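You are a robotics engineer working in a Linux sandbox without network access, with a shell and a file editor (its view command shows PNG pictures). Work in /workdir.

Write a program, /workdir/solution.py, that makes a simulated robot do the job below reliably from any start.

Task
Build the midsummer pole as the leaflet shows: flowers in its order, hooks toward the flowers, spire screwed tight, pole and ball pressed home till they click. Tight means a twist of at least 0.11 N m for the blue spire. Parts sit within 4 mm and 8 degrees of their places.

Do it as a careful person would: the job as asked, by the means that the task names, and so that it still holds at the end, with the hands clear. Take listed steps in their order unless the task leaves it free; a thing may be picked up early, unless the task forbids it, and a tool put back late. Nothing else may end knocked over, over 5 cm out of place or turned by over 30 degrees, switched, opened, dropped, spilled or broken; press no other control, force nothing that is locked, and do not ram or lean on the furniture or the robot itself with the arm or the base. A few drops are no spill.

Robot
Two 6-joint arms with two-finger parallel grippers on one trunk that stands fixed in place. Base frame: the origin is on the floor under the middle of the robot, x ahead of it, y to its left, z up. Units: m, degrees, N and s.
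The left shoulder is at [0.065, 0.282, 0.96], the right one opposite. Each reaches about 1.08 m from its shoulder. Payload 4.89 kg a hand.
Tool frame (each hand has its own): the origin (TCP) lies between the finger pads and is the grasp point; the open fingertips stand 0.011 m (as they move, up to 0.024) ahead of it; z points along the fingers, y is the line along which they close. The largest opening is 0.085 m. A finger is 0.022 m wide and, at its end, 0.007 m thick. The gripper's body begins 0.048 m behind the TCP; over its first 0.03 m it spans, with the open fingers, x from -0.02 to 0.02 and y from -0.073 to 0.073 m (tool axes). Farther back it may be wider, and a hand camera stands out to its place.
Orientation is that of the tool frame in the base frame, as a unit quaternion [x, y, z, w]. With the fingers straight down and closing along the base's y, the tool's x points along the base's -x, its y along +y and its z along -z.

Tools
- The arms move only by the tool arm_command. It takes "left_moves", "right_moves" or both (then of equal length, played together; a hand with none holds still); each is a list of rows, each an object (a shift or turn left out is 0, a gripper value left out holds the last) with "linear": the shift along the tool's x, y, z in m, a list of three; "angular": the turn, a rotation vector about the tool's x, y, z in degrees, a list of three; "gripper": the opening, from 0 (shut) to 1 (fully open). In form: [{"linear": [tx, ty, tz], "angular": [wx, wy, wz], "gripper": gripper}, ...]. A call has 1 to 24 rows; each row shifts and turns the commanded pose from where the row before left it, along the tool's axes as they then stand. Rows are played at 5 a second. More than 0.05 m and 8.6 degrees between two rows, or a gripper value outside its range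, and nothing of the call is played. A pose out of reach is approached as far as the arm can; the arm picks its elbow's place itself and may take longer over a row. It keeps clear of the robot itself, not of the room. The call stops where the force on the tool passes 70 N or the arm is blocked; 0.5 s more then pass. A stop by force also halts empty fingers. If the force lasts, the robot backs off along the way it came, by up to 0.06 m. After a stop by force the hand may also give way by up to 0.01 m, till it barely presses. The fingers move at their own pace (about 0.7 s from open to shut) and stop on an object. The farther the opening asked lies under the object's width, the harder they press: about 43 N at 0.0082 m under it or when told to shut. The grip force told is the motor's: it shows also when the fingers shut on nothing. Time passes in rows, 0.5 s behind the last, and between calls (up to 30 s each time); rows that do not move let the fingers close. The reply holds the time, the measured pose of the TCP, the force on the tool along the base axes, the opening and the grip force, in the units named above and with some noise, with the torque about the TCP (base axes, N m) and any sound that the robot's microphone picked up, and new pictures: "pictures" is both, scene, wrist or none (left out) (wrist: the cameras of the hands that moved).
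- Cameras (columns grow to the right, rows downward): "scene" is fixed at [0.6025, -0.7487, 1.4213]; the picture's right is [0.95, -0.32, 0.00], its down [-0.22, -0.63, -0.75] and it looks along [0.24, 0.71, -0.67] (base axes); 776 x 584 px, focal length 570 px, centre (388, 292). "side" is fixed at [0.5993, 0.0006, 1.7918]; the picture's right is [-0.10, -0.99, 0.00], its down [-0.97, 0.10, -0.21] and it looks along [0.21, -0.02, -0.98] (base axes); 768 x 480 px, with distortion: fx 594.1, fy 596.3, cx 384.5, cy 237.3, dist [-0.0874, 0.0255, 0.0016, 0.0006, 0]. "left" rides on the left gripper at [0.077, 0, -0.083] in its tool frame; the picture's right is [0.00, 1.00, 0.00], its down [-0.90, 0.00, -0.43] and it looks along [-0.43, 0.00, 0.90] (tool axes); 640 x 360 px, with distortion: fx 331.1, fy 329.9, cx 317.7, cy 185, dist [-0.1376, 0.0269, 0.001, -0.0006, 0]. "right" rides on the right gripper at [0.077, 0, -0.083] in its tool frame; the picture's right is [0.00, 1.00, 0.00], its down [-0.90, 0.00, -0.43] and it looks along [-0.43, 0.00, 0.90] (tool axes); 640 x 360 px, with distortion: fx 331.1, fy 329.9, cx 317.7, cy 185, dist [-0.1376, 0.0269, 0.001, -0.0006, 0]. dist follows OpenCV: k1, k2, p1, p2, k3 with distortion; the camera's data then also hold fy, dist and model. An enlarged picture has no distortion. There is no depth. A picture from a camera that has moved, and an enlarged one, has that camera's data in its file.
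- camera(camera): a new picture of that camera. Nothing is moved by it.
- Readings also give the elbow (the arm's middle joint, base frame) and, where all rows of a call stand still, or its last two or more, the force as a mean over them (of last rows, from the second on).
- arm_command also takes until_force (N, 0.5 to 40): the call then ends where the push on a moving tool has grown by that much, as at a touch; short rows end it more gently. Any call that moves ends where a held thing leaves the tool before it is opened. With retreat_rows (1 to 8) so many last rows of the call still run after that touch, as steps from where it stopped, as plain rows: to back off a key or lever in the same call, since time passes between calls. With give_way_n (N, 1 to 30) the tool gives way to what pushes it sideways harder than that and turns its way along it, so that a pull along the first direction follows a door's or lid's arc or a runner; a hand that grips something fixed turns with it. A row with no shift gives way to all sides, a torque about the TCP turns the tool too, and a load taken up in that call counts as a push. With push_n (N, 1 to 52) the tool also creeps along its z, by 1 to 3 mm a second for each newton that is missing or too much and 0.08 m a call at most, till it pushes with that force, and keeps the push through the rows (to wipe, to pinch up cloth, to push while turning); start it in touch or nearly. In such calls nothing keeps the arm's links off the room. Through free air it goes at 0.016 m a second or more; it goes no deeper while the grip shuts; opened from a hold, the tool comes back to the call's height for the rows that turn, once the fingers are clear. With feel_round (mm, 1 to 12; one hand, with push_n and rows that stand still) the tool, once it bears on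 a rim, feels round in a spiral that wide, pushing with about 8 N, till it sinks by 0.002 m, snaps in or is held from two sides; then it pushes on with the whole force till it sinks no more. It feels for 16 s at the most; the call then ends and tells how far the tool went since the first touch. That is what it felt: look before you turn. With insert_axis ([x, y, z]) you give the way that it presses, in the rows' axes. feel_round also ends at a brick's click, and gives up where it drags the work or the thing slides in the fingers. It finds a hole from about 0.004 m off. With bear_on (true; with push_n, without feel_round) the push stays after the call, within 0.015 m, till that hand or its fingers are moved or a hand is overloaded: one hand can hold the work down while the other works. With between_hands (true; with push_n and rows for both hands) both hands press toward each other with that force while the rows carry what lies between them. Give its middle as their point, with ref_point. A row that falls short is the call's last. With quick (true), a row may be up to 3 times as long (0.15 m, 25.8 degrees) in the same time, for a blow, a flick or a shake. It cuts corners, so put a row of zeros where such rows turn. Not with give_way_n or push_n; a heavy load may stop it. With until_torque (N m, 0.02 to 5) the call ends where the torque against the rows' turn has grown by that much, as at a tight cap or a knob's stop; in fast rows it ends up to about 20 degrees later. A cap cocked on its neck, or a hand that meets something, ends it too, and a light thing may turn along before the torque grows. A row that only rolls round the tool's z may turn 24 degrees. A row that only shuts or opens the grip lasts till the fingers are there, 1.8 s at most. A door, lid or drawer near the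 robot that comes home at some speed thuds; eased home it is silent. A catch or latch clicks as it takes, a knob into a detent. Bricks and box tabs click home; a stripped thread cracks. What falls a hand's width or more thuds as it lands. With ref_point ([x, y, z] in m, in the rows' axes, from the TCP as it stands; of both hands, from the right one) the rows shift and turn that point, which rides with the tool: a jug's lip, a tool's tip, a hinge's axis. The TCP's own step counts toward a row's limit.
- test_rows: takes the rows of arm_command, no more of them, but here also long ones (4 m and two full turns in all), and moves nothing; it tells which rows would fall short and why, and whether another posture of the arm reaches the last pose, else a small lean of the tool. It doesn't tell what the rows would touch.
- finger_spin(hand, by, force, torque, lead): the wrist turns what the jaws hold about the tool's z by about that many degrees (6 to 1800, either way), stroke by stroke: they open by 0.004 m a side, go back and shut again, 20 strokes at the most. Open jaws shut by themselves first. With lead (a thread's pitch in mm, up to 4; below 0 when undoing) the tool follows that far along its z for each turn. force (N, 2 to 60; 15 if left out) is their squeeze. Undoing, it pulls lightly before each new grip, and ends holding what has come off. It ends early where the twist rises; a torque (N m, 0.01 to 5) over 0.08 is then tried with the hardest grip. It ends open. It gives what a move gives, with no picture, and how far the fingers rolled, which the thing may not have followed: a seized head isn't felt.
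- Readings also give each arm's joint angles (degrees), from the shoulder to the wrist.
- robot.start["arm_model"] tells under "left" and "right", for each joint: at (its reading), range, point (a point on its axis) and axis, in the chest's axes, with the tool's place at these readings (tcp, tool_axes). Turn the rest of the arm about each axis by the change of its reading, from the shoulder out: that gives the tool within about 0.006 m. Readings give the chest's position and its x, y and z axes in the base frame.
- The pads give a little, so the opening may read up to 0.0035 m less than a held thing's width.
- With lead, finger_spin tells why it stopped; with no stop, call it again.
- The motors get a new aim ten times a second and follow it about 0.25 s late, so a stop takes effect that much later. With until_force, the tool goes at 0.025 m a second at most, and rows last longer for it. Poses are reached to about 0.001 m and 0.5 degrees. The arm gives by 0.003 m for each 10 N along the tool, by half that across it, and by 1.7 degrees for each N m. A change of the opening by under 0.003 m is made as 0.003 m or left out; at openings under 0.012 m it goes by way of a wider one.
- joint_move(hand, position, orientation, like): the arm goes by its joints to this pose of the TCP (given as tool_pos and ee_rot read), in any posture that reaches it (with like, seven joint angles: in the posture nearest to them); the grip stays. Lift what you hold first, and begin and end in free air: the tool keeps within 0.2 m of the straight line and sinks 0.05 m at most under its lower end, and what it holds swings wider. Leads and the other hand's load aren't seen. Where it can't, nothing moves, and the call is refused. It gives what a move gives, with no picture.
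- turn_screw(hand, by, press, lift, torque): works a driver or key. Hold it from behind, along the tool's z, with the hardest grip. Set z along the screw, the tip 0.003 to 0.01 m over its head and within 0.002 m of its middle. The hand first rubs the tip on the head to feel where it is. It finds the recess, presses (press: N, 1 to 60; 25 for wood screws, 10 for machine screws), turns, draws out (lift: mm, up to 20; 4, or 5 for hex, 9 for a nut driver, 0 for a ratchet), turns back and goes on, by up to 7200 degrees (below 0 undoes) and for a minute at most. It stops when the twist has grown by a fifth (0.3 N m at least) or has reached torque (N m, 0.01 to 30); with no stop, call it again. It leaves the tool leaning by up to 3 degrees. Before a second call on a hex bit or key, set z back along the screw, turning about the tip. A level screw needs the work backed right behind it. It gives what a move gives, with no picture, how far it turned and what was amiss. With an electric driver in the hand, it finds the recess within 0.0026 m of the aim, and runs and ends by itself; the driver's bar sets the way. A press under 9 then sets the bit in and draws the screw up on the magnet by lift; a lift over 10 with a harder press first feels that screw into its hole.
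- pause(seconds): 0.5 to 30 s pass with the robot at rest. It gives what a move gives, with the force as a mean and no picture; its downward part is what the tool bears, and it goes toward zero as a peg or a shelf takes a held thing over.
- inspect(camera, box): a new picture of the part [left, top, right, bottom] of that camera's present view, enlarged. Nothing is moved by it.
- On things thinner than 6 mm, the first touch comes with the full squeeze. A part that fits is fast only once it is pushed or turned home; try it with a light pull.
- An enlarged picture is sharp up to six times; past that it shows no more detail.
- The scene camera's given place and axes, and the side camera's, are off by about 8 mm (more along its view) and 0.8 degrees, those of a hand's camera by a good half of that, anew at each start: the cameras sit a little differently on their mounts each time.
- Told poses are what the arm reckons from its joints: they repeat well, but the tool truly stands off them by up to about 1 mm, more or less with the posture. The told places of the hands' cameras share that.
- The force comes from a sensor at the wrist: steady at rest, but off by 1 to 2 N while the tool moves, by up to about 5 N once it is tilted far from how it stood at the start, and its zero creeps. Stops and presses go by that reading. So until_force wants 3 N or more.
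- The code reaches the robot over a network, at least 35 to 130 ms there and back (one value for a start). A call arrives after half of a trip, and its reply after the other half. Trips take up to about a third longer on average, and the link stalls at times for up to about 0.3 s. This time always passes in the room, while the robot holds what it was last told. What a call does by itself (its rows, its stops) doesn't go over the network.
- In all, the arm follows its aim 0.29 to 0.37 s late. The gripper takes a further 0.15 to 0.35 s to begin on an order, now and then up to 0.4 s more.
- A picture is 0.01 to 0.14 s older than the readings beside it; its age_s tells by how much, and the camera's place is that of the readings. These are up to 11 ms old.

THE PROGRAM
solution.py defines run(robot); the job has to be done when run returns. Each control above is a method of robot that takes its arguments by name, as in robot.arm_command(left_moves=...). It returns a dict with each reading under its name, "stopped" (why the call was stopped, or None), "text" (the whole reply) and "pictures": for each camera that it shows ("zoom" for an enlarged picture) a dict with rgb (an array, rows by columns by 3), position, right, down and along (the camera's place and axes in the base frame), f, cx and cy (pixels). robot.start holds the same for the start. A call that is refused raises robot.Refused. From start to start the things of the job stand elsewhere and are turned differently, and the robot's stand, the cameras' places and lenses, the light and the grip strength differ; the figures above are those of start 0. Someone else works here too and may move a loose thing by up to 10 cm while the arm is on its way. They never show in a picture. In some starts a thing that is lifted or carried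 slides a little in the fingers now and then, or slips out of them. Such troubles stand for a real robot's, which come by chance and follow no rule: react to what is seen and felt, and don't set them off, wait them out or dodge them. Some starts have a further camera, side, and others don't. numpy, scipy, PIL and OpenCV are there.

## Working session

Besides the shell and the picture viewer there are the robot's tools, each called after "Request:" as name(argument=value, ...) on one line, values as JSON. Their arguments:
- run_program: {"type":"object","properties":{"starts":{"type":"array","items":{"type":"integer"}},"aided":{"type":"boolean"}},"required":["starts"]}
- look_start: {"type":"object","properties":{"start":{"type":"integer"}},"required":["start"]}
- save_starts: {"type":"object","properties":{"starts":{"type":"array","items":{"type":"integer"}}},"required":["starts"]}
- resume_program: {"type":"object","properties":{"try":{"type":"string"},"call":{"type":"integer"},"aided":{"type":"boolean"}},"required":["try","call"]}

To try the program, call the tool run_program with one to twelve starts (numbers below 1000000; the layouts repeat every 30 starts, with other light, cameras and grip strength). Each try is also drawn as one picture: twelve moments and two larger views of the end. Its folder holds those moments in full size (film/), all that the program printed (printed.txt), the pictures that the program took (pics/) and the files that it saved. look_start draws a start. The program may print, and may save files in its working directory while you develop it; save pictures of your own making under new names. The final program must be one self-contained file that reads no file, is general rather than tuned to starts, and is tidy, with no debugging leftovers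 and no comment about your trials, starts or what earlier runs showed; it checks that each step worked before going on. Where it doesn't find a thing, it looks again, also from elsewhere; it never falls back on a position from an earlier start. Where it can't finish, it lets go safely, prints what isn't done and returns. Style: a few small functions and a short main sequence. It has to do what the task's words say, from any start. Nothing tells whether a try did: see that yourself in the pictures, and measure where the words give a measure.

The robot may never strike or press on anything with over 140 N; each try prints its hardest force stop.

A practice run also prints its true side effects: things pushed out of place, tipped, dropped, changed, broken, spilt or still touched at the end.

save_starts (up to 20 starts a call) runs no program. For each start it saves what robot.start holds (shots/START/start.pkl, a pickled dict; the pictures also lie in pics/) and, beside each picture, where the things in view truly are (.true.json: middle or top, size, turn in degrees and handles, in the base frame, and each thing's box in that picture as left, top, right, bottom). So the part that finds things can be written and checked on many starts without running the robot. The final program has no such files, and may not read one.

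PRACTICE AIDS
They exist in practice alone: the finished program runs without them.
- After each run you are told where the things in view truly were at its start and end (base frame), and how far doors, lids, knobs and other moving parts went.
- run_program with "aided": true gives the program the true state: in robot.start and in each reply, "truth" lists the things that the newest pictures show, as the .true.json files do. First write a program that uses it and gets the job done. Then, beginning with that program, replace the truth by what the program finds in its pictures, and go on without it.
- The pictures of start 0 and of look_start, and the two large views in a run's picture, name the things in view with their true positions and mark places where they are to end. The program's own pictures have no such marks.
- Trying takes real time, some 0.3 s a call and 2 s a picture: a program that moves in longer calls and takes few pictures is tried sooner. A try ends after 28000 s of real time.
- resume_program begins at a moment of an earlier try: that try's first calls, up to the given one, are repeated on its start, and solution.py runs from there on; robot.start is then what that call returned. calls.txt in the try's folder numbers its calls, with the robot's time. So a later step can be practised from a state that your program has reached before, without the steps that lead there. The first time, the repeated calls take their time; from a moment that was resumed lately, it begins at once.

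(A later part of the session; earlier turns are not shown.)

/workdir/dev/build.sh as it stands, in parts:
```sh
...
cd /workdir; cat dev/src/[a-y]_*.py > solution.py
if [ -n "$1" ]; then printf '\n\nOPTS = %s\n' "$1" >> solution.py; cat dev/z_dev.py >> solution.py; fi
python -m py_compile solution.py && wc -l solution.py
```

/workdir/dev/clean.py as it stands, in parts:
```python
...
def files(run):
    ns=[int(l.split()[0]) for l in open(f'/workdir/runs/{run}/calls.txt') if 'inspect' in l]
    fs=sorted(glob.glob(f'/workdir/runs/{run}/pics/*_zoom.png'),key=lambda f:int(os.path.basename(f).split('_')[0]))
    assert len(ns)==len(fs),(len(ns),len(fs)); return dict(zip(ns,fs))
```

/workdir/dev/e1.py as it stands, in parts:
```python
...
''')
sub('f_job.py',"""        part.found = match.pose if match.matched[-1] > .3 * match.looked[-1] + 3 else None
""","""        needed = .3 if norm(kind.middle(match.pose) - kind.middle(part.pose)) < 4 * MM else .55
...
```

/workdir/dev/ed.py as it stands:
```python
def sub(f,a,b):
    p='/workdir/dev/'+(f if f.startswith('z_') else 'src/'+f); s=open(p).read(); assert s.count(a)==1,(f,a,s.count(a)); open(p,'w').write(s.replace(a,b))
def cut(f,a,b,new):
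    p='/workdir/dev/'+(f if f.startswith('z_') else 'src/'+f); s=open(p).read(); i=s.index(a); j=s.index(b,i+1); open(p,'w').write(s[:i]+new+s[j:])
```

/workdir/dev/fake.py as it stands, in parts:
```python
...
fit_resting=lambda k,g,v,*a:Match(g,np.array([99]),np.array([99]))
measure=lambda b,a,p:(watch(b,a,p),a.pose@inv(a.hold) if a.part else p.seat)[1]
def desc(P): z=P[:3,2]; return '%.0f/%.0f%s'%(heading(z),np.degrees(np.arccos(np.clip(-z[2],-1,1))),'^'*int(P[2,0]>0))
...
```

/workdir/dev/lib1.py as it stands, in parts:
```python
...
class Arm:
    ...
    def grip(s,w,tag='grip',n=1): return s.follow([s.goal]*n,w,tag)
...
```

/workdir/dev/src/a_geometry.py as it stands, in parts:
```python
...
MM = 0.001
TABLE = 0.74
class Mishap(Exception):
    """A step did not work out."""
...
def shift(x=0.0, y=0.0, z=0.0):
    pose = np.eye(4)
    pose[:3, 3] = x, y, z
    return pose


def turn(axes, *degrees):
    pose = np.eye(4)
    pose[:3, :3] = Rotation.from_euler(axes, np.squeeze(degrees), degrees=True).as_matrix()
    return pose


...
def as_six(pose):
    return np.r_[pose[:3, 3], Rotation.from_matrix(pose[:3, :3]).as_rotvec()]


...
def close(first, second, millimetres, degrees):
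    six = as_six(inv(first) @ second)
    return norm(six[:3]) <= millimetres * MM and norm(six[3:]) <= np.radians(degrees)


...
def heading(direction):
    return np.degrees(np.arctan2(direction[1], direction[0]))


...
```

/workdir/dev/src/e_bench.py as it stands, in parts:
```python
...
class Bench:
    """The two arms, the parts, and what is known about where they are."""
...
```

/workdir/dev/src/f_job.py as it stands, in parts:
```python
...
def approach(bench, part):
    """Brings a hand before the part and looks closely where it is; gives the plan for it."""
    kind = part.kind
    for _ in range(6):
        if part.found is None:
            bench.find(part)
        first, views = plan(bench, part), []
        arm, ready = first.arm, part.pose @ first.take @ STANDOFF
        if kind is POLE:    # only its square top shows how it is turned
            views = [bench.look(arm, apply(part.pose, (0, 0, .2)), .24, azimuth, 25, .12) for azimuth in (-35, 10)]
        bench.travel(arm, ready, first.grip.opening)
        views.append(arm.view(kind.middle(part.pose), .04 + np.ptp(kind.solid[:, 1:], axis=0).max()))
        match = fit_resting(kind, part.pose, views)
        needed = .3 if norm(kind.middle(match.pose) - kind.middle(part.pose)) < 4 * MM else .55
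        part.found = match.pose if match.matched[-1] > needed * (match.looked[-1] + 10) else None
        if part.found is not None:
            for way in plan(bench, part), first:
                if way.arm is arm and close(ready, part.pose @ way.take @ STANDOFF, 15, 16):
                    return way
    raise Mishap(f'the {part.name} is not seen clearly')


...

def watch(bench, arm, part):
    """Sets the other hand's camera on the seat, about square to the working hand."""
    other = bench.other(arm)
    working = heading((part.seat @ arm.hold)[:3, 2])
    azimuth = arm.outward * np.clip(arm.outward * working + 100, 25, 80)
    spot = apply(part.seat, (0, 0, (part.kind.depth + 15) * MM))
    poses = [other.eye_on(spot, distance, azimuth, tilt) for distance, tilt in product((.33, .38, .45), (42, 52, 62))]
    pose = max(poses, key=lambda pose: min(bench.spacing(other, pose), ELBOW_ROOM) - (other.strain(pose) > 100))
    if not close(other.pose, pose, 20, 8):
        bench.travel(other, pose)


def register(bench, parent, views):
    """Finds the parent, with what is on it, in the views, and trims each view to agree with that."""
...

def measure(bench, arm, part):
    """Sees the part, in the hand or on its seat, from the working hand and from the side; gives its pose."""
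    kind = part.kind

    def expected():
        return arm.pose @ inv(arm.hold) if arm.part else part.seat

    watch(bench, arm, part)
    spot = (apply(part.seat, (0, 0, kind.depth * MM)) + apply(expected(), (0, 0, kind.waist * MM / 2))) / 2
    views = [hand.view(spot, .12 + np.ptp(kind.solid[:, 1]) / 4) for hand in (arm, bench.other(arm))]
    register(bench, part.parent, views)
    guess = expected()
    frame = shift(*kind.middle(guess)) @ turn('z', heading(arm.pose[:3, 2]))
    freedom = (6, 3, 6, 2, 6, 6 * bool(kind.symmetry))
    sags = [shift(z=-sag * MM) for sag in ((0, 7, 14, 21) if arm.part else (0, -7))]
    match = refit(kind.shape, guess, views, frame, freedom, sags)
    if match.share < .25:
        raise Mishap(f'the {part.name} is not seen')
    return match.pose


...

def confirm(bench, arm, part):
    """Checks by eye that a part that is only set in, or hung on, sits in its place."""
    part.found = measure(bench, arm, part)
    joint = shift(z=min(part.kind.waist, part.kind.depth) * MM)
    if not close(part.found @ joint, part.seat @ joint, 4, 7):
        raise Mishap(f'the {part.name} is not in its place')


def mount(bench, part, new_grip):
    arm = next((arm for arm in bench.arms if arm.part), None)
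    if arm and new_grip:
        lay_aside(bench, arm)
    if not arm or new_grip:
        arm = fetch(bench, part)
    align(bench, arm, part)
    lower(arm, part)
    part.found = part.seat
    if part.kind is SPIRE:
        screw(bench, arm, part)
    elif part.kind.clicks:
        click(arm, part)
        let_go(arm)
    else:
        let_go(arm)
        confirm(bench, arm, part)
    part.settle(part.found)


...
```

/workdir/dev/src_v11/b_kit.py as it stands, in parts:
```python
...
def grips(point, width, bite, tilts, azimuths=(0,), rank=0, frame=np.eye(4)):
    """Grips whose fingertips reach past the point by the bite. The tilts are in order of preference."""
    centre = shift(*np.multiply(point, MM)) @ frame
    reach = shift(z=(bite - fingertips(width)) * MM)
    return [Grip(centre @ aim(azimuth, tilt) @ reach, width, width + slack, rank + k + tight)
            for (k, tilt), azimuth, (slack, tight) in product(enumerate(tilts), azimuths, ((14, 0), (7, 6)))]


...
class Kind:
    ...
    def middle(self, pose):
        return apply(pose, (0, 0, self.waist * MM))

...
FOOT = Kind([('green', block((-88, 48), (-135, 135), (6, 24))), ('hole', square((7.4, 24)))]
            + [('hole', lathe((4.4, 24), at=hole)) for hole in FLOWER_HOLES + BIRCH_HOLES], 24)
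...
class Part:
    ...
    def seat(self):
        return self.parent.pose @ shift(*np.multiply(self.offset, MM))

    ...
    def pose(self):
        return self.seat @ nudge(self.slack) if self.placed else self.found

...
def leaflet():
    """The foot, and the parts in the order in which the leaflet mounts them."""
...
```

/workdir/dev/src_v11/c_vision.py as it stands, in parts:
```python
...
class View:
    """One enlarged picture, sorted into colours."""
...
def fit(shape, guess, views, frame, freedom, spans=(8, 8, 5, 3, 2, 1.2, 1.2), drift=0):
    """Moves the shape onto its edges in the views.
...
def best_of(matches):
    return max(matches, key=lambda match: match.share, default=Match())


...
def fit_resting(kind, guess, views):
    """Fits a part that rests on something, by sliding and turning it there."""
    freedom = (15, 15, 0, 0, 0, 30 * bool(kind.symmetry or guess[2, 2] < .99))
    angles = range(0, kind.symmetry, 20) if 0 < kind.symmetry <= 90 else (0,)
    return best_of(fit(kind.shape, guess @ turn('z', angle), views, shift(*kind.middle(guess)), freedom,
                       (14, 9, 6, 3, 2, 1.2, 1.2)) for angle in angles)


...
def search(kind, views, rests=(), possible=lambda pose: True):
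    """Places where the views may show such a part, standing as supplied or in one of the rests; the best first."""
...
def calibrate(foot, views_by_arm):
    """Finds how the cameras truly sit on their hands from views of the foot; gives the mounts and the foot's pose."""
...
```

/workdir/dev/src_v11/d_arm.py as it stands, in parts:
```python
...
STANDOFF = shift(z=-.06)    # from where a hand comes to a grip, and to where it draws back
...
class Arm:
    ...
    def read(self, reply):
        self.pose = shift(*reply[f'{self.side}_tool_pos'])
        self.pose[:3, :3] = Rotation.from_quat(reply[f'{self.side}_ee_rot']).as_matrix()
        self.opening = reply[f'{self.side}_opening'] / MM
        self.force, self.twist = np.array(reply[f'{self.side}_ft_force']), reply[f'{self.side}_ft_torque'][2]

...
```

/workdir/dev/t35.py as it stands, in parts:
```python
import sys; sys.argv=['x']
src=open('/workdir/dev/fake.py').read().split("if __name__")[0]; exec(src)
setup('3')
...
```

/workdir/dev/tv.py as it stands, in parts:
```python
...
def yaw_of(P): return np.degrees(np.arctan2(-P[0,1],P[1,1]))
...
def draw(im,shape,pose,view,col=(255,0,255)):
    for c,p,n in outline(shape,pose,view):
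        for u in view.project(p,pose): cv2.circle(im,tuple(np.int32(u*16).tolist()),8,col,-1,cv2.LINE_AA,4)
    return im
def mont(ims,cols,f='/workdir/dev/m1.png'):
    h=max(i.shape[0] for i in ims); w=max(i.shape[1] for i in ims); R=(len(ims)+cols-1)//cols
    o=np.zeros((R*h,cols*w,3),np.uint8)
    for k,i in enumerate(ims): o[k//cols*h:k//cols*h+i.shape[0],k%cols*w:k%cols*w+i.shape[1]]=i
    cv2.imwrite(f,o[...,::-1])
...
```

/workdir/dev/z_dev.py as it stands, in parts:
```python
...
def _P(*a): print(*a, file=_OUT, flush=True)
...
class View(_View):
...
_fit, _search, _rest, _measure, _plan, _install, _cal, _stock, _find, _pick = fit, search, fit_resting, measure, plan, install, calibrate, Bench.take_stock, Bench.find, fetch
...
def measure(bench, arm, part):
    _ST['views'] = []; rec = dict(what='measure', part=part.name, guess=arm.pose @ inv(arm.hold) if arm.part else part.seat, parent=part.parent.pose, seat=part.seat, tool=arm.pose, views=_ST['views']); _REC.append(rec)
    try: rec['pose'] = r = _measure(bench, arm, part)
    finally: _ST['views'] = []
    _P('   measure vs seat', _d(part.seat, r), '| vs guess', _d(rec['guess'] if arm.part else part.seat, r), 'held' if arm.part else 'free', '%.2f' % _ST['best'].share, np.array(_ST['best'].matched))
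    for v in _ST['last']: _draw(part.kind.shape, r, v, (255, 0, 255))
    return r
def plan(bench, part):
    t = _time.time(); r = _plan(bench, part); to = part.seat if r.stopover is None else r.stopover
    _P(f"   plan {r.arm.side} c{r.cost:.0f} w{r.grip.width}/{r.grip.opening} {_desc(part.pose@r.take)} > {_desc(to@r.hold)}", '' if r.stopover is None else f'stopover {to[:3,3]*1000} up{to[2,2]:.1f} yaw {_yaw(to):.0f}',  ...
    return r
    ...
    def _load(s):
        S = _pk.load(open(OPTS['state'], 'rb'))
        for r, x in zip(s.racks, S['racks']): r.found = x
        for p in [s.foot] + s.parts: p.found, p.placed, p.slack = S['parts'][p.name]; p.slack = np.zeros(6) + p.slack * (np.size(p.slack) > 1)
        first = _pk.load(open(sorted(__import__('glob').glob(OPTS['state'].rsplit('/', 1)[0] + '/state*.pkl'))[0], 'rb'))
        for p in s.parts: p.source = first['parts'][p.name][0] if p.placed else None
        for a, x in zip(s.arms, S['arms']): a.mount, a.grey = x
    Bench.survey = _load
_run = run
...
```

View /workdir/dev/m1.png

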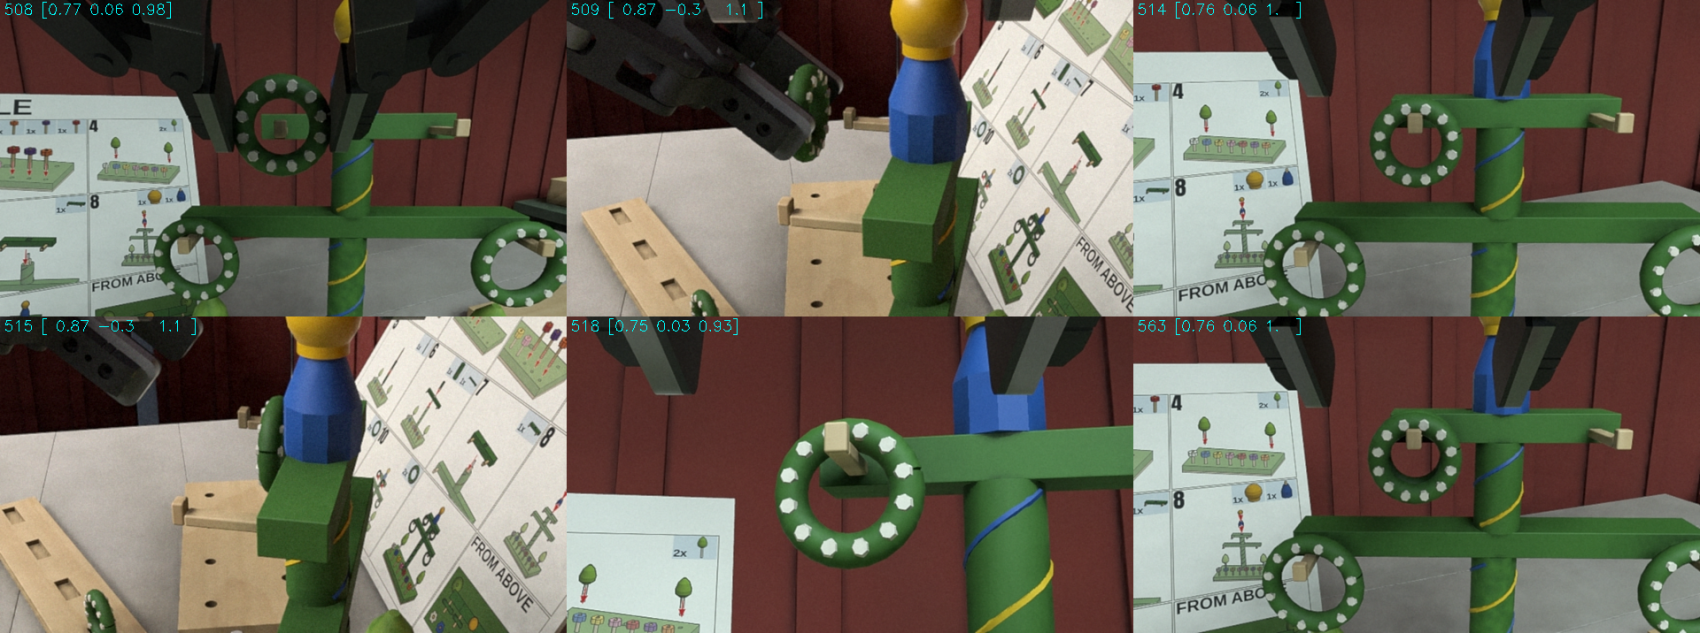

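```bash
cd /workdir; export OMP_NUM_THREADS=1; cat > dev/t36.py <<'E'
exec(open('/workdir/dev/tv.py').read()); from clean import files
np.set_printoptions(precision=1)
class Replay:
    def __init__(s,run):
        s.F=files(run); s.ns=list(s.F); s.grey=[None,None]; s.mount=[np.eye(4)]*2
        ov=[s.V(n,k//3,None,.45) for k,n in enumerate(s.ns[:6])]; cl=[s.V(n,k//3,None,.32) for k,n in enumerate(s.ns[6:12])]
        foot=best_of(m for v in ov for m in search(FOOT,[v]))
        guess=max(foot.pose,foot.pose@shift(-.04)@turn('z',180),key=lambda p:sum(fit_resting(FOOT,p,[v]).share for v in cl))
        s.mount,s.foot=calibrate(guess,[cl[:3]+ov[:3],cl[3:]+ov[3:]])
    def V(s,n,arm,pt,d=None):
        f=s.F[n]; j=json.load(open(f[:-3]+'json')); j['rgb']=np.ascontiguousarray(cv2.imread(f)[...,::-1])
        v=View(j,s.mount[arm],s.grey[arm],d or norm(np.array(j['position'])-pt)); s.grey[arm]=v.grey; v.im=j['rgb'].copy(); return v
class Bn: pass
def bench(foot,upto):
    B=Bn(); B.foot,B.parts=leaflet(); B.foot.found=foot
    for p in B.parts:
        if p.name==upto: return B,p
        p.placed=True
def check(R,B,p,ns,arms):
    vs=[R.V(n,a,p.seat[:3,3]) for n,a in zip(ns,arms)]; register(B,p.parent,vs); k=p.kind; guess=p.seat
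    frame=shift(*k.middle(guess))@turn('z',heading((vs[0].told)[:3,2])); fr=(6,3,6,2,6,6)
    ms=[fit(k.shape,guess,vs,frame,fr,(3,3,2,1.2,1.2))]+[fit(k.shape,shift(z=s*MM)@guess,vs,shift(z=s*MM)@frame,fr) for s in (0,7)]
    J=shift(z=min(k.waist,k.depth)*MM)
    for m in ms: d=as_six(inv(guess@J)@m.pose@J); print('  ',p.name,ns,d[:3]*1000,np.degrees(d[3:]),round(m.share,2),np.array(m.matched),np.array(m.looked))
    m=best_of(ms); return [draw(v.im,k.shape,m.pose,v)[::-1,::-1] for v in vs]
if __name__=='__main__':
    R=Replay('044_start113'); print(R.foot[:3,3],yaw_of(R.foot)); ims=[]
    B,p=bench(R.foot,'purple flower')
    for ns in ((162,163),(185,186)): ims+=check(R,B,p,ns,(0,1))
    B,p=bench(shift(.909,-.04,TABLE)@turn('z',-21)@shift(.02),'small left wreath'); ims+=check(R,B,p,(514,515),(0,1))
    mont(ims,2)
E
cd dev; timeout 400 python t36.py; awk '{print $1,$2,$4}' /workdir/runs/044_start125/calls.txt | grep inspect | awk '{printf "%s ", $1}' | cut -c1-400
```

```text
[ 0.9 -0.   0.7] -11.525275707498107
   purple flower (162, 163) [0.5 0.2 0.4] [ 0.7 -0.8 -8.1] 0.49 [48 57] [102 104]
   purple flower (162, 163) [0.5 0.2 0.5] [ 0.8 -0.9 -8.6] 0.5 [51 57] [103 103]
   purple flower (162, 163) [0.5 0.2 0.5] [ 0.8 -0.8 -8.3] 0.49 [49 56] [101 105]
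   purple flower (185, 186) [1.  2.4 0.6] [ 1.8 -0.8 -0.1] 0.22 [41  6] [ 95 111]
   purple flower (185, 186) [ 0.2 -1.1  3.8] [ 2.7 -0.8  0.6] 0.35 [61 18] [101 114]
   purple flower (185, 186) [ 0.2 -1.3  3.8] [ 2.4 -0.7  0.7] 0.35 [60 18] [101 114]
   small left wreath (514, 515) [0.1 0.2 0.4] [0.2 0.5 0.6] 0.61 [165  67] [235 138]
   small left wreath (514, 515) [-2.6 -0.3  1.4] [-0.   2.  10.6] 0.62 [171  99] [240 187]
   small left wreath (514, 515) [-2.9 -0.4  1.7] [-0.3  3.  11.1] 0.62 [165 109] [239 192]
3 6 9 12 15 18 21 26 29 32 37 40 43 52 53 58 59 62 74 75 82 83 86 96 97 102 103 106 116 117 122 123 126 136 137 142 143 146 156 157 162 163 169 179 180 185 186 189 198 201 204 207 210 213 216 219 222 225 235 236 241 242 248 257 258 263 264 267 276 277 282 283 286 289 292 303 304 313 322 323 329 330 334 346 347 353 354 358 367 368 373 374 380 389 390 470 473 484 485 493 502 503 508 509 512 524 525 
```

View /workdir/dev/m1.png

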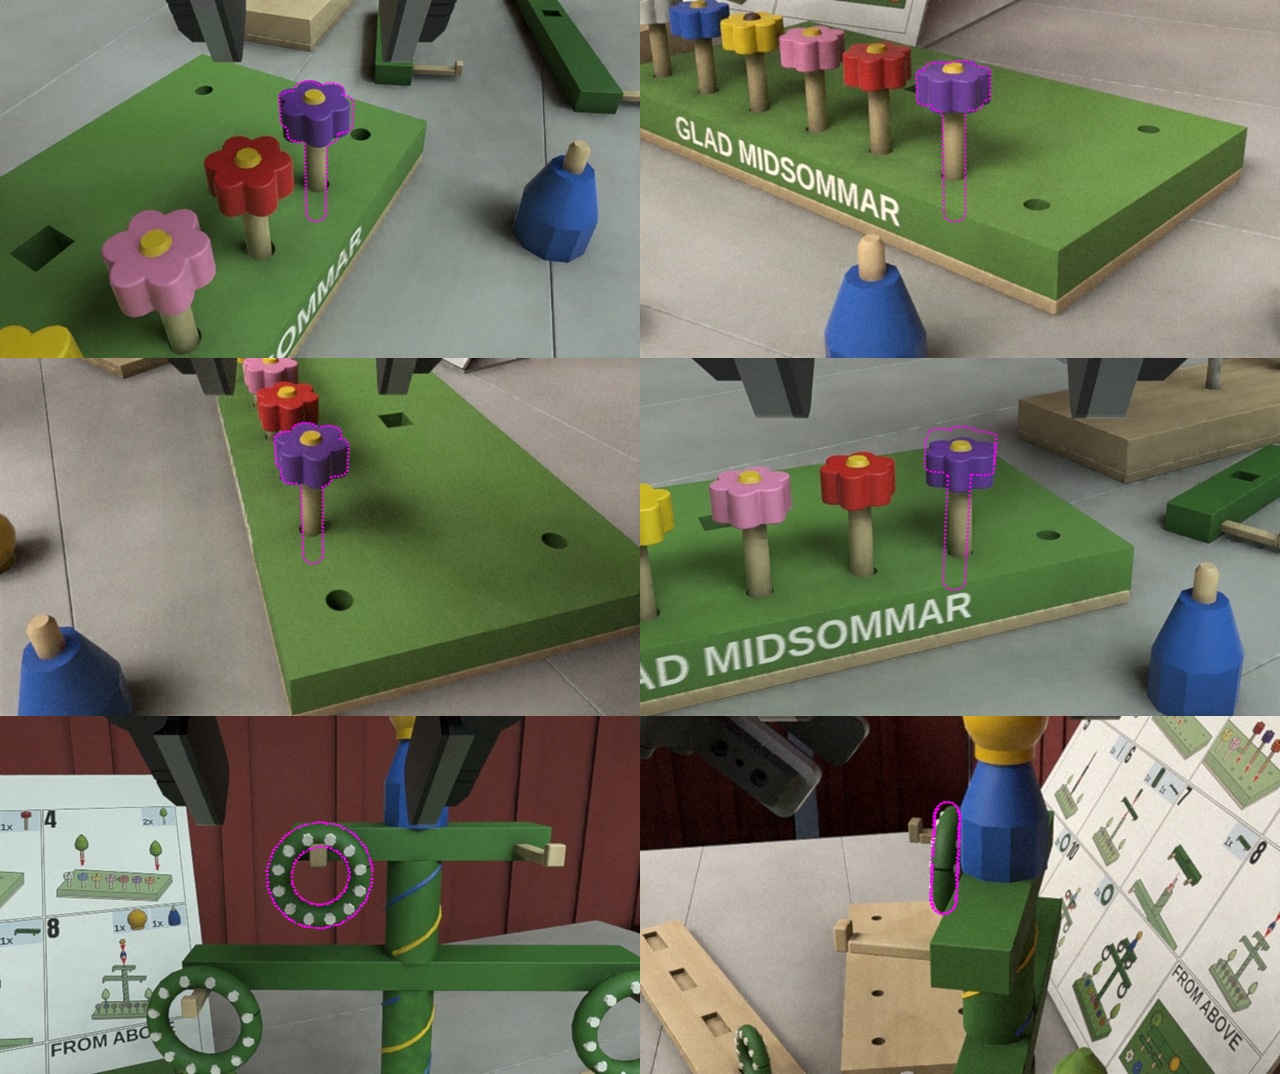

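```bash
cd /workdir; export OMP_NUM_THREADS=1; python - <<'E'
exec(open('/workdir/dev/ed.py').read())
cut('f_job.py',"        part.found = match.pose if match.matched","    raise Mishap(f'the {part.name} is not seen clearly')","""        if match.matched[-1] > needed * (match.looked[-1] + 10):
            part.found = match.pose
            for way in plan(bench, part), first:
                if way.arm is arm and close(ready, part.pose @ way.take @ STANDOFF, 15, 16):
                    return way
        elif close(part.pose, part.seat, 20, 45) and not close(part.pose, part.seat, .1, .1):
            part.found = part.seat      # it may sit better than it seemed to
        else:
            part.found = None
""")
sub('f_job.py','''def watch(bench, arm, part):
    """Sets the other hand's camera on the seat, about square to the working hand."""''','''def watch(bench, arm, part, angle):
    """Sets the other hand's camera on the seat, at about this angle to the working hand."""''')
sub('f_job.py',"working + 100, 25, 80)","working + angle, 25, 80)")
sub('f_job.py',"def measure(bench, arm, part):","def measure(bench, arm, part, angle=100):")
sub('f_job.py',"    watch(bench, arm, part)\n","    watch(bench, arm, part, angle)\n")
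cut('f_job.py',"def confirm(","def mount(",'''def confirm(bench, arm, part):
    """Checks by eye, twice where in doubt, that a part that is only set in, or hung on, sits in its place."""
    joint = shift(z=min(part.kind.waist, part.kind.depth) * MM)
    for angle in (100, 65):
        part.found = measure(bench, arm, part, angle)
        if close(part.found @ joint, part.seat @ joint, 4, 7):
            return
    raise Mishap(f'the {part.name} is not in its place')


''')
sub('z_dev.py',"def measure(bench, arm, part):","def measure(bench, arm, part, *a):")
sub('z_dev.py',"_measure(bench, arm, part)\n","_measure(bench, arm, part, *a)\n")
sub('z_dev.py',"    Bench.survey = _load","""    def _case(s):
        _load(s); arm = s.arms[0]; part = s.parts[-2]; _ST['bench'] = s
        arm.grip = part.kind.grips[0]; arm.hold = arm.grip.pose
        try: confirm(s, arm, part); _P('CONFIRMED')
        except Mishap: pass
        part.found = part.seat @ shift(-.003, 0, .002) @ turn('zy', 14, 6); _P('INJECTED wrong pose')
    Bench.survey = _case if OPTS.get('case') else _load""")
s=open('dev/fake.py').read().replace("measure=lambda b,a,p:(watch(b,a,p),","measure=lambda b,a,p,g=100:(watch(b,a,p,g),"); open('dev/fake.py','w').write(s)
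E
mkdir -p dev/case; cat > dev/t37.py <<'E'
exec(open('/workdir/dev/t36.py').read().split("if __name__")[0])
R=Replay('044_start113'); S=pickle.load(open('/workdir/runs/039_start23/state506.pkl','rb'))
S['arms']=list(zip(R.mount,R.grey)); S['parts']={k:(v[0],v[1],np.zeros(6)) for k,v in S['parts'].items()}
S['parts']['foot']=(shift(.909,-.04,TABLE)@turn('z',-21)@shift(.02),False,np.zeros(6))
print({k:(v[0][:3,3],v[1]) for k,v in S['parts'].items() if not v[1]})
pickle.dump(S,open('/workdir/dev/case/state000.pkl','wb'))
E
(cd dev; python t37.py); sed -n '510,515p' runs/044_start113/calls.txt; awk 'length>120{print FILENAME": "FNR": "length}' dev/src/*.py
```

```text
{'foot': (array([ 0.9, -0. ,  0.7]), False), 'small left wreath': (array([0.8, 0.2, 0.7]), False), 'small right wreath': (array([0.8, 0.2, 0.7]), False)}
510 989.2 s arm_command
511 992.0 s arm_command
512 993.3 s arm_command
513 994.9 s arm_command
514 995.0 s inspect
515 995.2 s inspect
```

Request:
save_starts(starts=[113])

```text
shots/113: start.pkl, pics/000_scene.true.json, pics/000_right.true.json, pics/000_left.true.json, pics/000_side.true.json
```

```bash
cd /workdir; ls dev dev/case; cat dev/build.sh; cat dev/z_dev.py; diff -r dev/src dev/src_v11
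```

```text
dev:
build.sh
cal0.py
cal19.pkl
case
clean.py
e1.py
ed.py
ends.py
fake.py
feel.py
held.py
kin.py
last.py
lib0.py
lib1.py
m1.png
m2.png
meas.py
mo.py
mont.py
mz.py
o.sh
reach.py
reach2.py
show.sh
slides.py
slips.py
src
src_v1
src_v10
src_v11
src_v2
src_v3
src_v4
src_v5
src_v6
src_v7
src_v8
src_v9
stats.py
strokes.py
t.py
t1.py
t10.py
t11.py
t12.py
t13.py
t14.py
t15.py
t16.py
t17.py
t18.py
t19.py
t2.py
t20.py
t21.py
t22.py
t23.py
t24.py
t25.py
t26.py
t27.py
t28.py
t29.py
t2b.py
t3.py
t30.py
t31.py
t32.py
t33.py
t34.py
t35.py
t36.py
t37.py
t4.py
t5.py
t6.py
t7.py
t8.py
t9.py
tv.py
yaws.py
z_dev.py
z_dev_v3.py

dev/case:
state000.pkl
#!/bin/bash
# build.sh            -> clean solution.py ; build.sh "dict(...)" -> with the development wrapper
cd /workdir; cat dev/src/[a-y]_*.py > solution.py
if [ -n "$1" ]; then printf '\n\nOPTS = %s\n' "$1" >> solution.py; cat dev/z_dev.py >> solution.py; fi
python -m py_compile solution.py && wc -l solution.py


# ======== development wrapper (not part of the final program)
import pickle as _pk, sys as _sys, time as _time, traceback as _tb
np.set_printoptions(precision=1, suppress=True, linewidth=220)
_OUT = open('out.txt', 'w'); _REC = []; _ST = dict(n=OPTS.get('call', 0), t=0, part='survey', quiet=0)
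def _P(*a): print(*a, file=_OUT, flush=True)
def _yaw(P): return np.degrees(np.arctan2(-P[0, 1], P[1, 1]))
def _d(A, B):
    D = as_six(inv(A) @ B); return f'{(B-A)[:3,3]*1000} {np.degrees(A[:3,:3]@D[3:])}'
def _desc(P): z = P[:3, 2]; return '%.0f/%.0f%s' % (heading(z), np.degrees(np.arccos(np.clip(-z[2], -1, 1))), '^' * int(P[2, 0] > 0))
def _who():
    f = _sys._getframe(2); o = []
    while f and len(o) < 2:
        if f.f_code.co_name not in ('follow', 'move', 'call', 'go', 'reach', '<listcomp>', '<genexpr>', 'wrapped'): o.append(f.f_code.co_name)
        f = f.f_back
    return '<'.join(o)
class _Proxy:
    def __init__(s, r): s.r = r; s.start = r.start; s.Refused = r.Refused
    def __getattr__(s, name):
        def call(**k):
            r = getattr(s.r, name)(**k); _ST['n'] += 1
            if name == 'inspect': _ST['pic'] = r['pictures']['zoom']
            elif name == 'test_rows':
                if 'fall short' in r['text']: _P(f"  {_ST['n']} test", r['text'][:140])
            elif 'time' in r:
                h = _ST['h'] = 'left' if 'left_moves' in k else 'right' if 'right_moves' in k else _ST['h']; _ST['t'] = r['time']
                ex = [l.split('; the commanded')[0][:150] for l in r['text'].split('\n') if not l.startswith(('time', 'left_', 'right_', 'chest')) and 'joints allow' not in l]
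                _P(f"  {_ST['n']} t={r['time']} {h[0]} {_who()} n={len(k.get(h+'_moves',()))}{' GUARDED'*(k.get('until_force')==12)} p={np.array(r[h+'_tool_pos'])*1000} F={np.array(r[h+'_ft_force'])} T={r[h+'_ft_torque']} o={r[h+'_opening']*1000:.1f}", *ex)
            return r
        return call
_View = View
class View(_View):
    def __init__(s, picture, *a):
        super().__init__(picture, *a); s.n = _ST['n']; s.canvas = picture['rgb'].copy(); s.k = 0; s.name = f"v{s.n:03d}_{_ST['part'].replace(' ','')}.jpg"
        s.meta = dict(n=s.n, pic={k: v for k, v in picture.items() if k != 'rgb'}, grey=s.grey, distance=s.pixel * s.f)
        cv2.imwrite(s.name, s.canvas[::-1, ::-1, ::-1])
def _draw(shape, pose, v, col):
    for c, p, n in outline(shape, pose, v):
        for u in v.project(p, pose): cv2.circle(v.canvas, tuple(np.int32(u * 16).tolist()), 6, col, -1, cv2.LINE_AA, 4)
    cv2.imwrite(v.name, v.canvas[::-1, ::-1, ::-1], [1, 92])
_fit, _search, _rest, _measure, _plan, _install, _cal, _stock, _find, _pick = fit, search, fit_resting, measure, plan, install, calibrate, Bench.take_stock, Bench.find, fetch
_refit = refit
def refit(shape, guess, views, *a, **k):
    m = _refit(shape, guess, views, *a, **k); _ST['last'] = views
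    if k:
        _P(f"    reg {[v.n for v in views]} {_d(guess,m.pose)} {m.share:.2f} {np.array(m.matched)} drift {np.array([norm(d[:3,3]) for d in m.drifts])*1000}")
        for v, d in zip(views, m.drifts): _draw(shape, d @ m.pose, v, (0, 255, 255))
    return m
_best = best_of
def best_of(m): _ST['best'] = r = _best(m); return r
def _quiet(f, *a, **k):
    _ST['quiet'] += 1
    try: return f(*a, **k)
    finally: _ST['quiet'] -= 1
def _note(what, views, **k): _REC.append(dict(what=what, part=_ST['part'], views=[dict(v.meta, pose=v.pose) for v in views], **k))
def search(kind, views, rests=(), possible=lambda pose: True):
    t = _time.time(); r = _quiet(_search, kind, views, rests, possible); _ST.setdefault('r', {})[kind] = r
    if len(rests):
        top = sorted(r, key=lambda m: -m.share)[:5]; _note('search', views, poses=[(m.pose, m.share) for m in r])
        _P(f"  search {[v.n for v in views]} cpu {_time.time()-t:.0f}", *[f"{kind.middle(m.pose)*1000} up{m.pose[2,2]:.2f} {m.share:.2f}|" for m in top])
        for v in views:
            if top: _draw(kind.shape, top[0].pose, v, (255, 255, 0))
    return r
def fit_resting(kind, guess, views):
    m = _quiet(_rest, kind, guess, views)
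    if not _ST['quiet']:
        _P(f"    rest {[v.n for v in views]} {_d(guess,m.pose)} {m.share:.2f} {np.array(m.matched)}"); _note('rest', views, guess=guess, pose=m.pose)
        for v in views: _draw(kind.shape, m.pose, v, (255, 0, 255))
    return m
def _take(s, views):
    _stock(s, views); parts = s.racks + [p for p in s.parts if not p.placed]; _note('stock', views, name=[p.name for p in parts], pose=[p.found for p in parts])
    for part in parts:
        ok = part.found is not None
        _P(f"  stock {part.name}", *((part.found[:3, 3] * 1000, '%.0f' % _yaw(part.found)) if ok else ('NO',)), sorted([int(x.share * 100) for x in _ST['r'][part.kind]])[::-1][:4])
        if ok:
            for v in views: _draw(part.kind.shape, part.found, v, (255, 0, 255))
Bench.take_stock = _take
def _fnd(s, part):
    _P('  find', part.name); _find(s, part); _P('  found', part.name, part.kind.middle(part.found) * 1000, 'axis', part.found[:3, 2].round(2).tolist())
Bench.find = _fnd
def fetch(bench, part):
    arm = _pick(bench, part); drops = OPTS.get('drop', {}); drops = drops.get(_KEY, {})
    for name in list(drops):
        if name in part.name:
            share = drops.pop(name); lean = 0
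            if isinstance(share, list): share, lean = share
            if name == 'white' and isinstance(share, tuple):
                bench.foot.found = shift(*share[:2]) @ bench.foot.pose @ turn('z', share[2]); _P('  INJECTED foot error'); continue
            target = part.seat @ shift(-part.kind.waits[0] * MM, 0, (part.kind.depth + part.kind.waits[1]) * MM) @ arm.hold
            poses = next(bench.routes(arm, target, arm.opening))[0]
            arm.follow(poses[:max(int(len(poses) * share), 1)])
            if lean: arm.follow([arm.pose @ turn('y', a) for a in np.linspace(0, lean, 13)[1:]])
            _P('  INJECTED DROP at', arm.pose[:3, 3] * 1000); arm.set_fingers(arm.grip.width + 12); arm.set_fingers(0)
    return arm
import os as _os
_KEY = int(_os.getcwd().rsplit('start', 1)[1]) if 'start' in _os.getcwd() else -1
def calibrate(foot, vv):
    for k, v in enumerate(vv): _note('cal', v, arm=k, guess=foot)
    m, P = _cal(foot, vv); _P('  calibrate', *[as_six(x) * 1000 for x in m], P[:3, 3] * 1000, _yaw(P))
    for v in sum(vv, []): _draw(FOOT.shape, P, v, (0, 255, 255))
    return m, P
_view = Arm.view
def _v(s, *a):
    v = _view(s, *a); _ST.setdefault('views', []).append(dict(v.meta, pose=v.pose)); return v
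Arm.view = _v
def measure(bench, arm, part, *a):
    _ST['views'] = []; rec = dict(what='measure', part=part.name, guess=arm.pose @ inv(arm.hold) if arm.part else part.seat, parent=part.parent.pose, seat=part.seat, tool=arm.pose, views=_ST['views']); _REC.append(rec)
    try: rec['pose'] = r = _measure(bench, arm, part, *a)
    finally: _ST['views'] = []
    _P('   measure vs seat', _d(part.seat, r), '| vs guess', _d(rec['guess'] if arm.part else part.seat, r), 'held' if arm.part else 'free', '%.2f' % _ST['best'].share, np.array(_ST['best'].matched))
    for v in _ST['last']: _draw(part.kind.shape, r, v, (255, 0, 255))
    return r
def plan(bench, part):
    t = _time.time(); r = _plan(bench, part); to = part.seat if r.stopover is None else r.stopover
    _P(f"   plan {r.arm.side} c{r.cost:.0f} w{r.grip.width}/{r.grip.opening} {_desc(part.pose@r.take)} > {_desc(to@r.hold)}", '' if r.stopover is None else f'stopover {to[:3,3]*1000} up{to[2,2]:.1f} yaw {_yaw(to):.0f}', f"cpu {_time.time()-t:.1f}")
    return r
def _save(bench):
    _pk.dump(_REC, open('rec.pkl', 'wb'))
    _pk.dump(dict(racks=[r.found for r in bench.racks], parts={p.name: (p.found, p.placed, p.slack) for p in [bench.foot] + bench.parts}, arms=[(a.mount, a.grey) for a in bench.arms]), open(f"state{_ST['n']:03d}.pkl", 'wb'))
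def install(bench, part):
    _ST['part'] = part.name; _ST['bench'] = bench
    if part.placed or _ST.get('over') or any(k in part.name for k in OPTS.get('skip', ())): return
    _save(bench); _P(f"== {part.name} after call {_ST['n']} t={_ST['t']}")
    try: _install(bench, part)
    except Mishap as e:
        _P('!! MISHAP', e)
        _r = bench.arms[0].robot.r.camera(camera='scene')['pictures']['scene']['rgb']; _ST['n'] += 1; cv2.imwrite(f"v{_ST['n']:03d}_scene.jpeg", _r[..., ::-1])
        if not OPTS.get('go_on') or part.kind in (POLE, LONG_BAR, SLEEVE, SHORT_BAR, SPIRE): raise
        for arm in bench.arms:
            if arm.part: let_go(arm)
        part.placed = True
    _ST['over'] = part.name == OPTS.get('stop')
_review = review
def review(bench):
    global fit
    if OPTS.get('stop') and not OPTS.get('review'): return []
    _ST['part'] = 'review'; _P('== review'); old = fit
    def fit(shape, guess, views, *a, **k):
        m = old(shape, guess, views, *a, **k)
        if _sys._getframe(1).f_code.co_name == 'seen':
            _P('   seen', _sys._getframe(1).f_locals['part'].name, [v.n for v in views], '%.2f' % m.share, np.array(m.matched), np.array(m.looked), _d(guess, m.pose))
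            for v in views: _draw(shape, m.pose, v, (255, 0, 255))
        return m
    if OPTS.get('pull'):
        for part in bench.parts:
            if part.name in OPTS['pull'].get(_KEY, ()):
                part.found, part.placed = part.pose, False; arm = _pick(bench, part); lay_aside(bench, arm); part.placed = True; _P('  INJECTED removal of', part.name)
    try: r = [p for p in _review(bench) if p.placed]
    finally: fit = old
    _P('   missing', [p.name for p in r]); _ST['over'] = False
    return r
_Mishap = Mishap.__init__
def _mi(s, *a): _Mishap(s, *a); _P('! mishap:', *a)
Mishap.__init__ = _mi
if 'state' in OPTS:
    def _load(s):
        S = _pk.load(open(OPTS['state'], 'rb'))
        for r, x in zip(s.racks, S['racks']): r.found = x
        for p in [s.foot] + s.parts: p.found, p.placed, p.slack = S['parts'][p.name]; p.slack = np.zeros(6) + p.slack * (np.size(p.slack) > 1)
        first = _pk.load(open(sorted(__import__('glob').glob(OPTS['state'].rsplit('/', 1)[0] + '/state*.pkl'))[0], 'rb'))
        for p in s.parts: p.source = first['parts'][p.name][0] if p.placed else None
        for a, x in zip(s.arms, S['arms']): a.mount, a.grey = x
    def _case(s):
        _load(s); arm = s.arms[0]; part = s.parts[-2]; _ST['bench'] = s
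        arm.grip = part.kind.grips[0]; arm.hold = arm.grip.pose
        try: confirm(s, arm, part); _P('CONFIRMED')
        except Mishap: pass
        part.found = part.seat @ shift(-.003, 0, .002) @ turn('zy', 14, 6); _P('INJECTED wrong pose')
    Bench.survey = _case if OPTS.get('case') else _load
_run = run
def run(robot):
    t = _time.time()
    if 'state' in OPTS:
        S0 = _pk.load(open(OPTS['state'].rsplit('/', 1)[0] + '/start.pkl', 'rb')); cur = dict(robot.start)
        init = Arm.__init__
        def _init(s, r, side):
            r.start = S0; init(s, r, side); s.read(cur)
        Arm.__init__ = _init
    else: S0 = {k: v for k, v in robot.start.items() if k != 'truth'}
    _pk.dump(S0, open('start.pkl', 'wb'))
    try: _run(_Proxy(robot))
    except Exception: _P(_tb.format_exc()); print(_tb.format_exc()[-400:])
    _pk.dump(_REC, open('rec.pkl', 'wb'))
    if 'bench' in _ST: _save(_ST['bench'])
    _P(f"END t={_ST['t']} real={_time.time()-t:.0f}")
diff -r dev/src/f_job.py dev/src_v11/f_job.py
22,23c22,23
<         if match.matched[-1] > needed * (match.looked[-1] + 10):
<             part.found = match.pose
---
>         part.found = match.pose if match.matched[-1] > needed * (match.looked[-1] + 10) else None
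>         if part.found is not None:
27,30d26
<         elif close(part.pose, part.seat, 20, 45) and not close(part.pose, part.seat, .1, .1):
<             part.found = part.seat      # it may sit better than it seemed to
<         else:
<             part.found = None
107,108c103,104
< def watch(bench, arm, part, angle):
<     """Sets the other hand's camera on the seat, at about this angle to the working hand."""
---
> def watch(bench, arm, part):
>     """Sets the other hand's camera on the seat, about square to the working hand."""
111c107
<     azimuth = arm.outward * np.clip(arm.outward * working + angle, 25, 80)
---
>     azimuth = arm.outward * np.clip(arm.outward * working + 100, 25, 80)
137c133
< def measure(bench, arm, part, angle=100):
---
> def measure(bench, arm, part):
144c140
<     watch(bench, arm, part, angle)
---
>     watch(bench, arm, part)
257c253,254
<     """Checks by eye, twice where in doubt, that a part that is only set in, or hung on, sits in its place."""
---
>     """Checks by eye that a part that is only set in, or hung on, sits in its place."""
>     part.found = measure(bench, arm, part)
259,263c256,257
<     for angle in (100, 65):
<         part.found = measure(bench, arm, part, angle)
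<         if close(part.found @ joint, part.seat @ joint, 4, 7):
<             return
<     raise Mishap(f'the {part.name} is not in its place')
---
>     if not close(part.found @ joint, part.seat @ joint, 4, 7):
>         raise Mishap(f'the {part.name} is not in its place')
```

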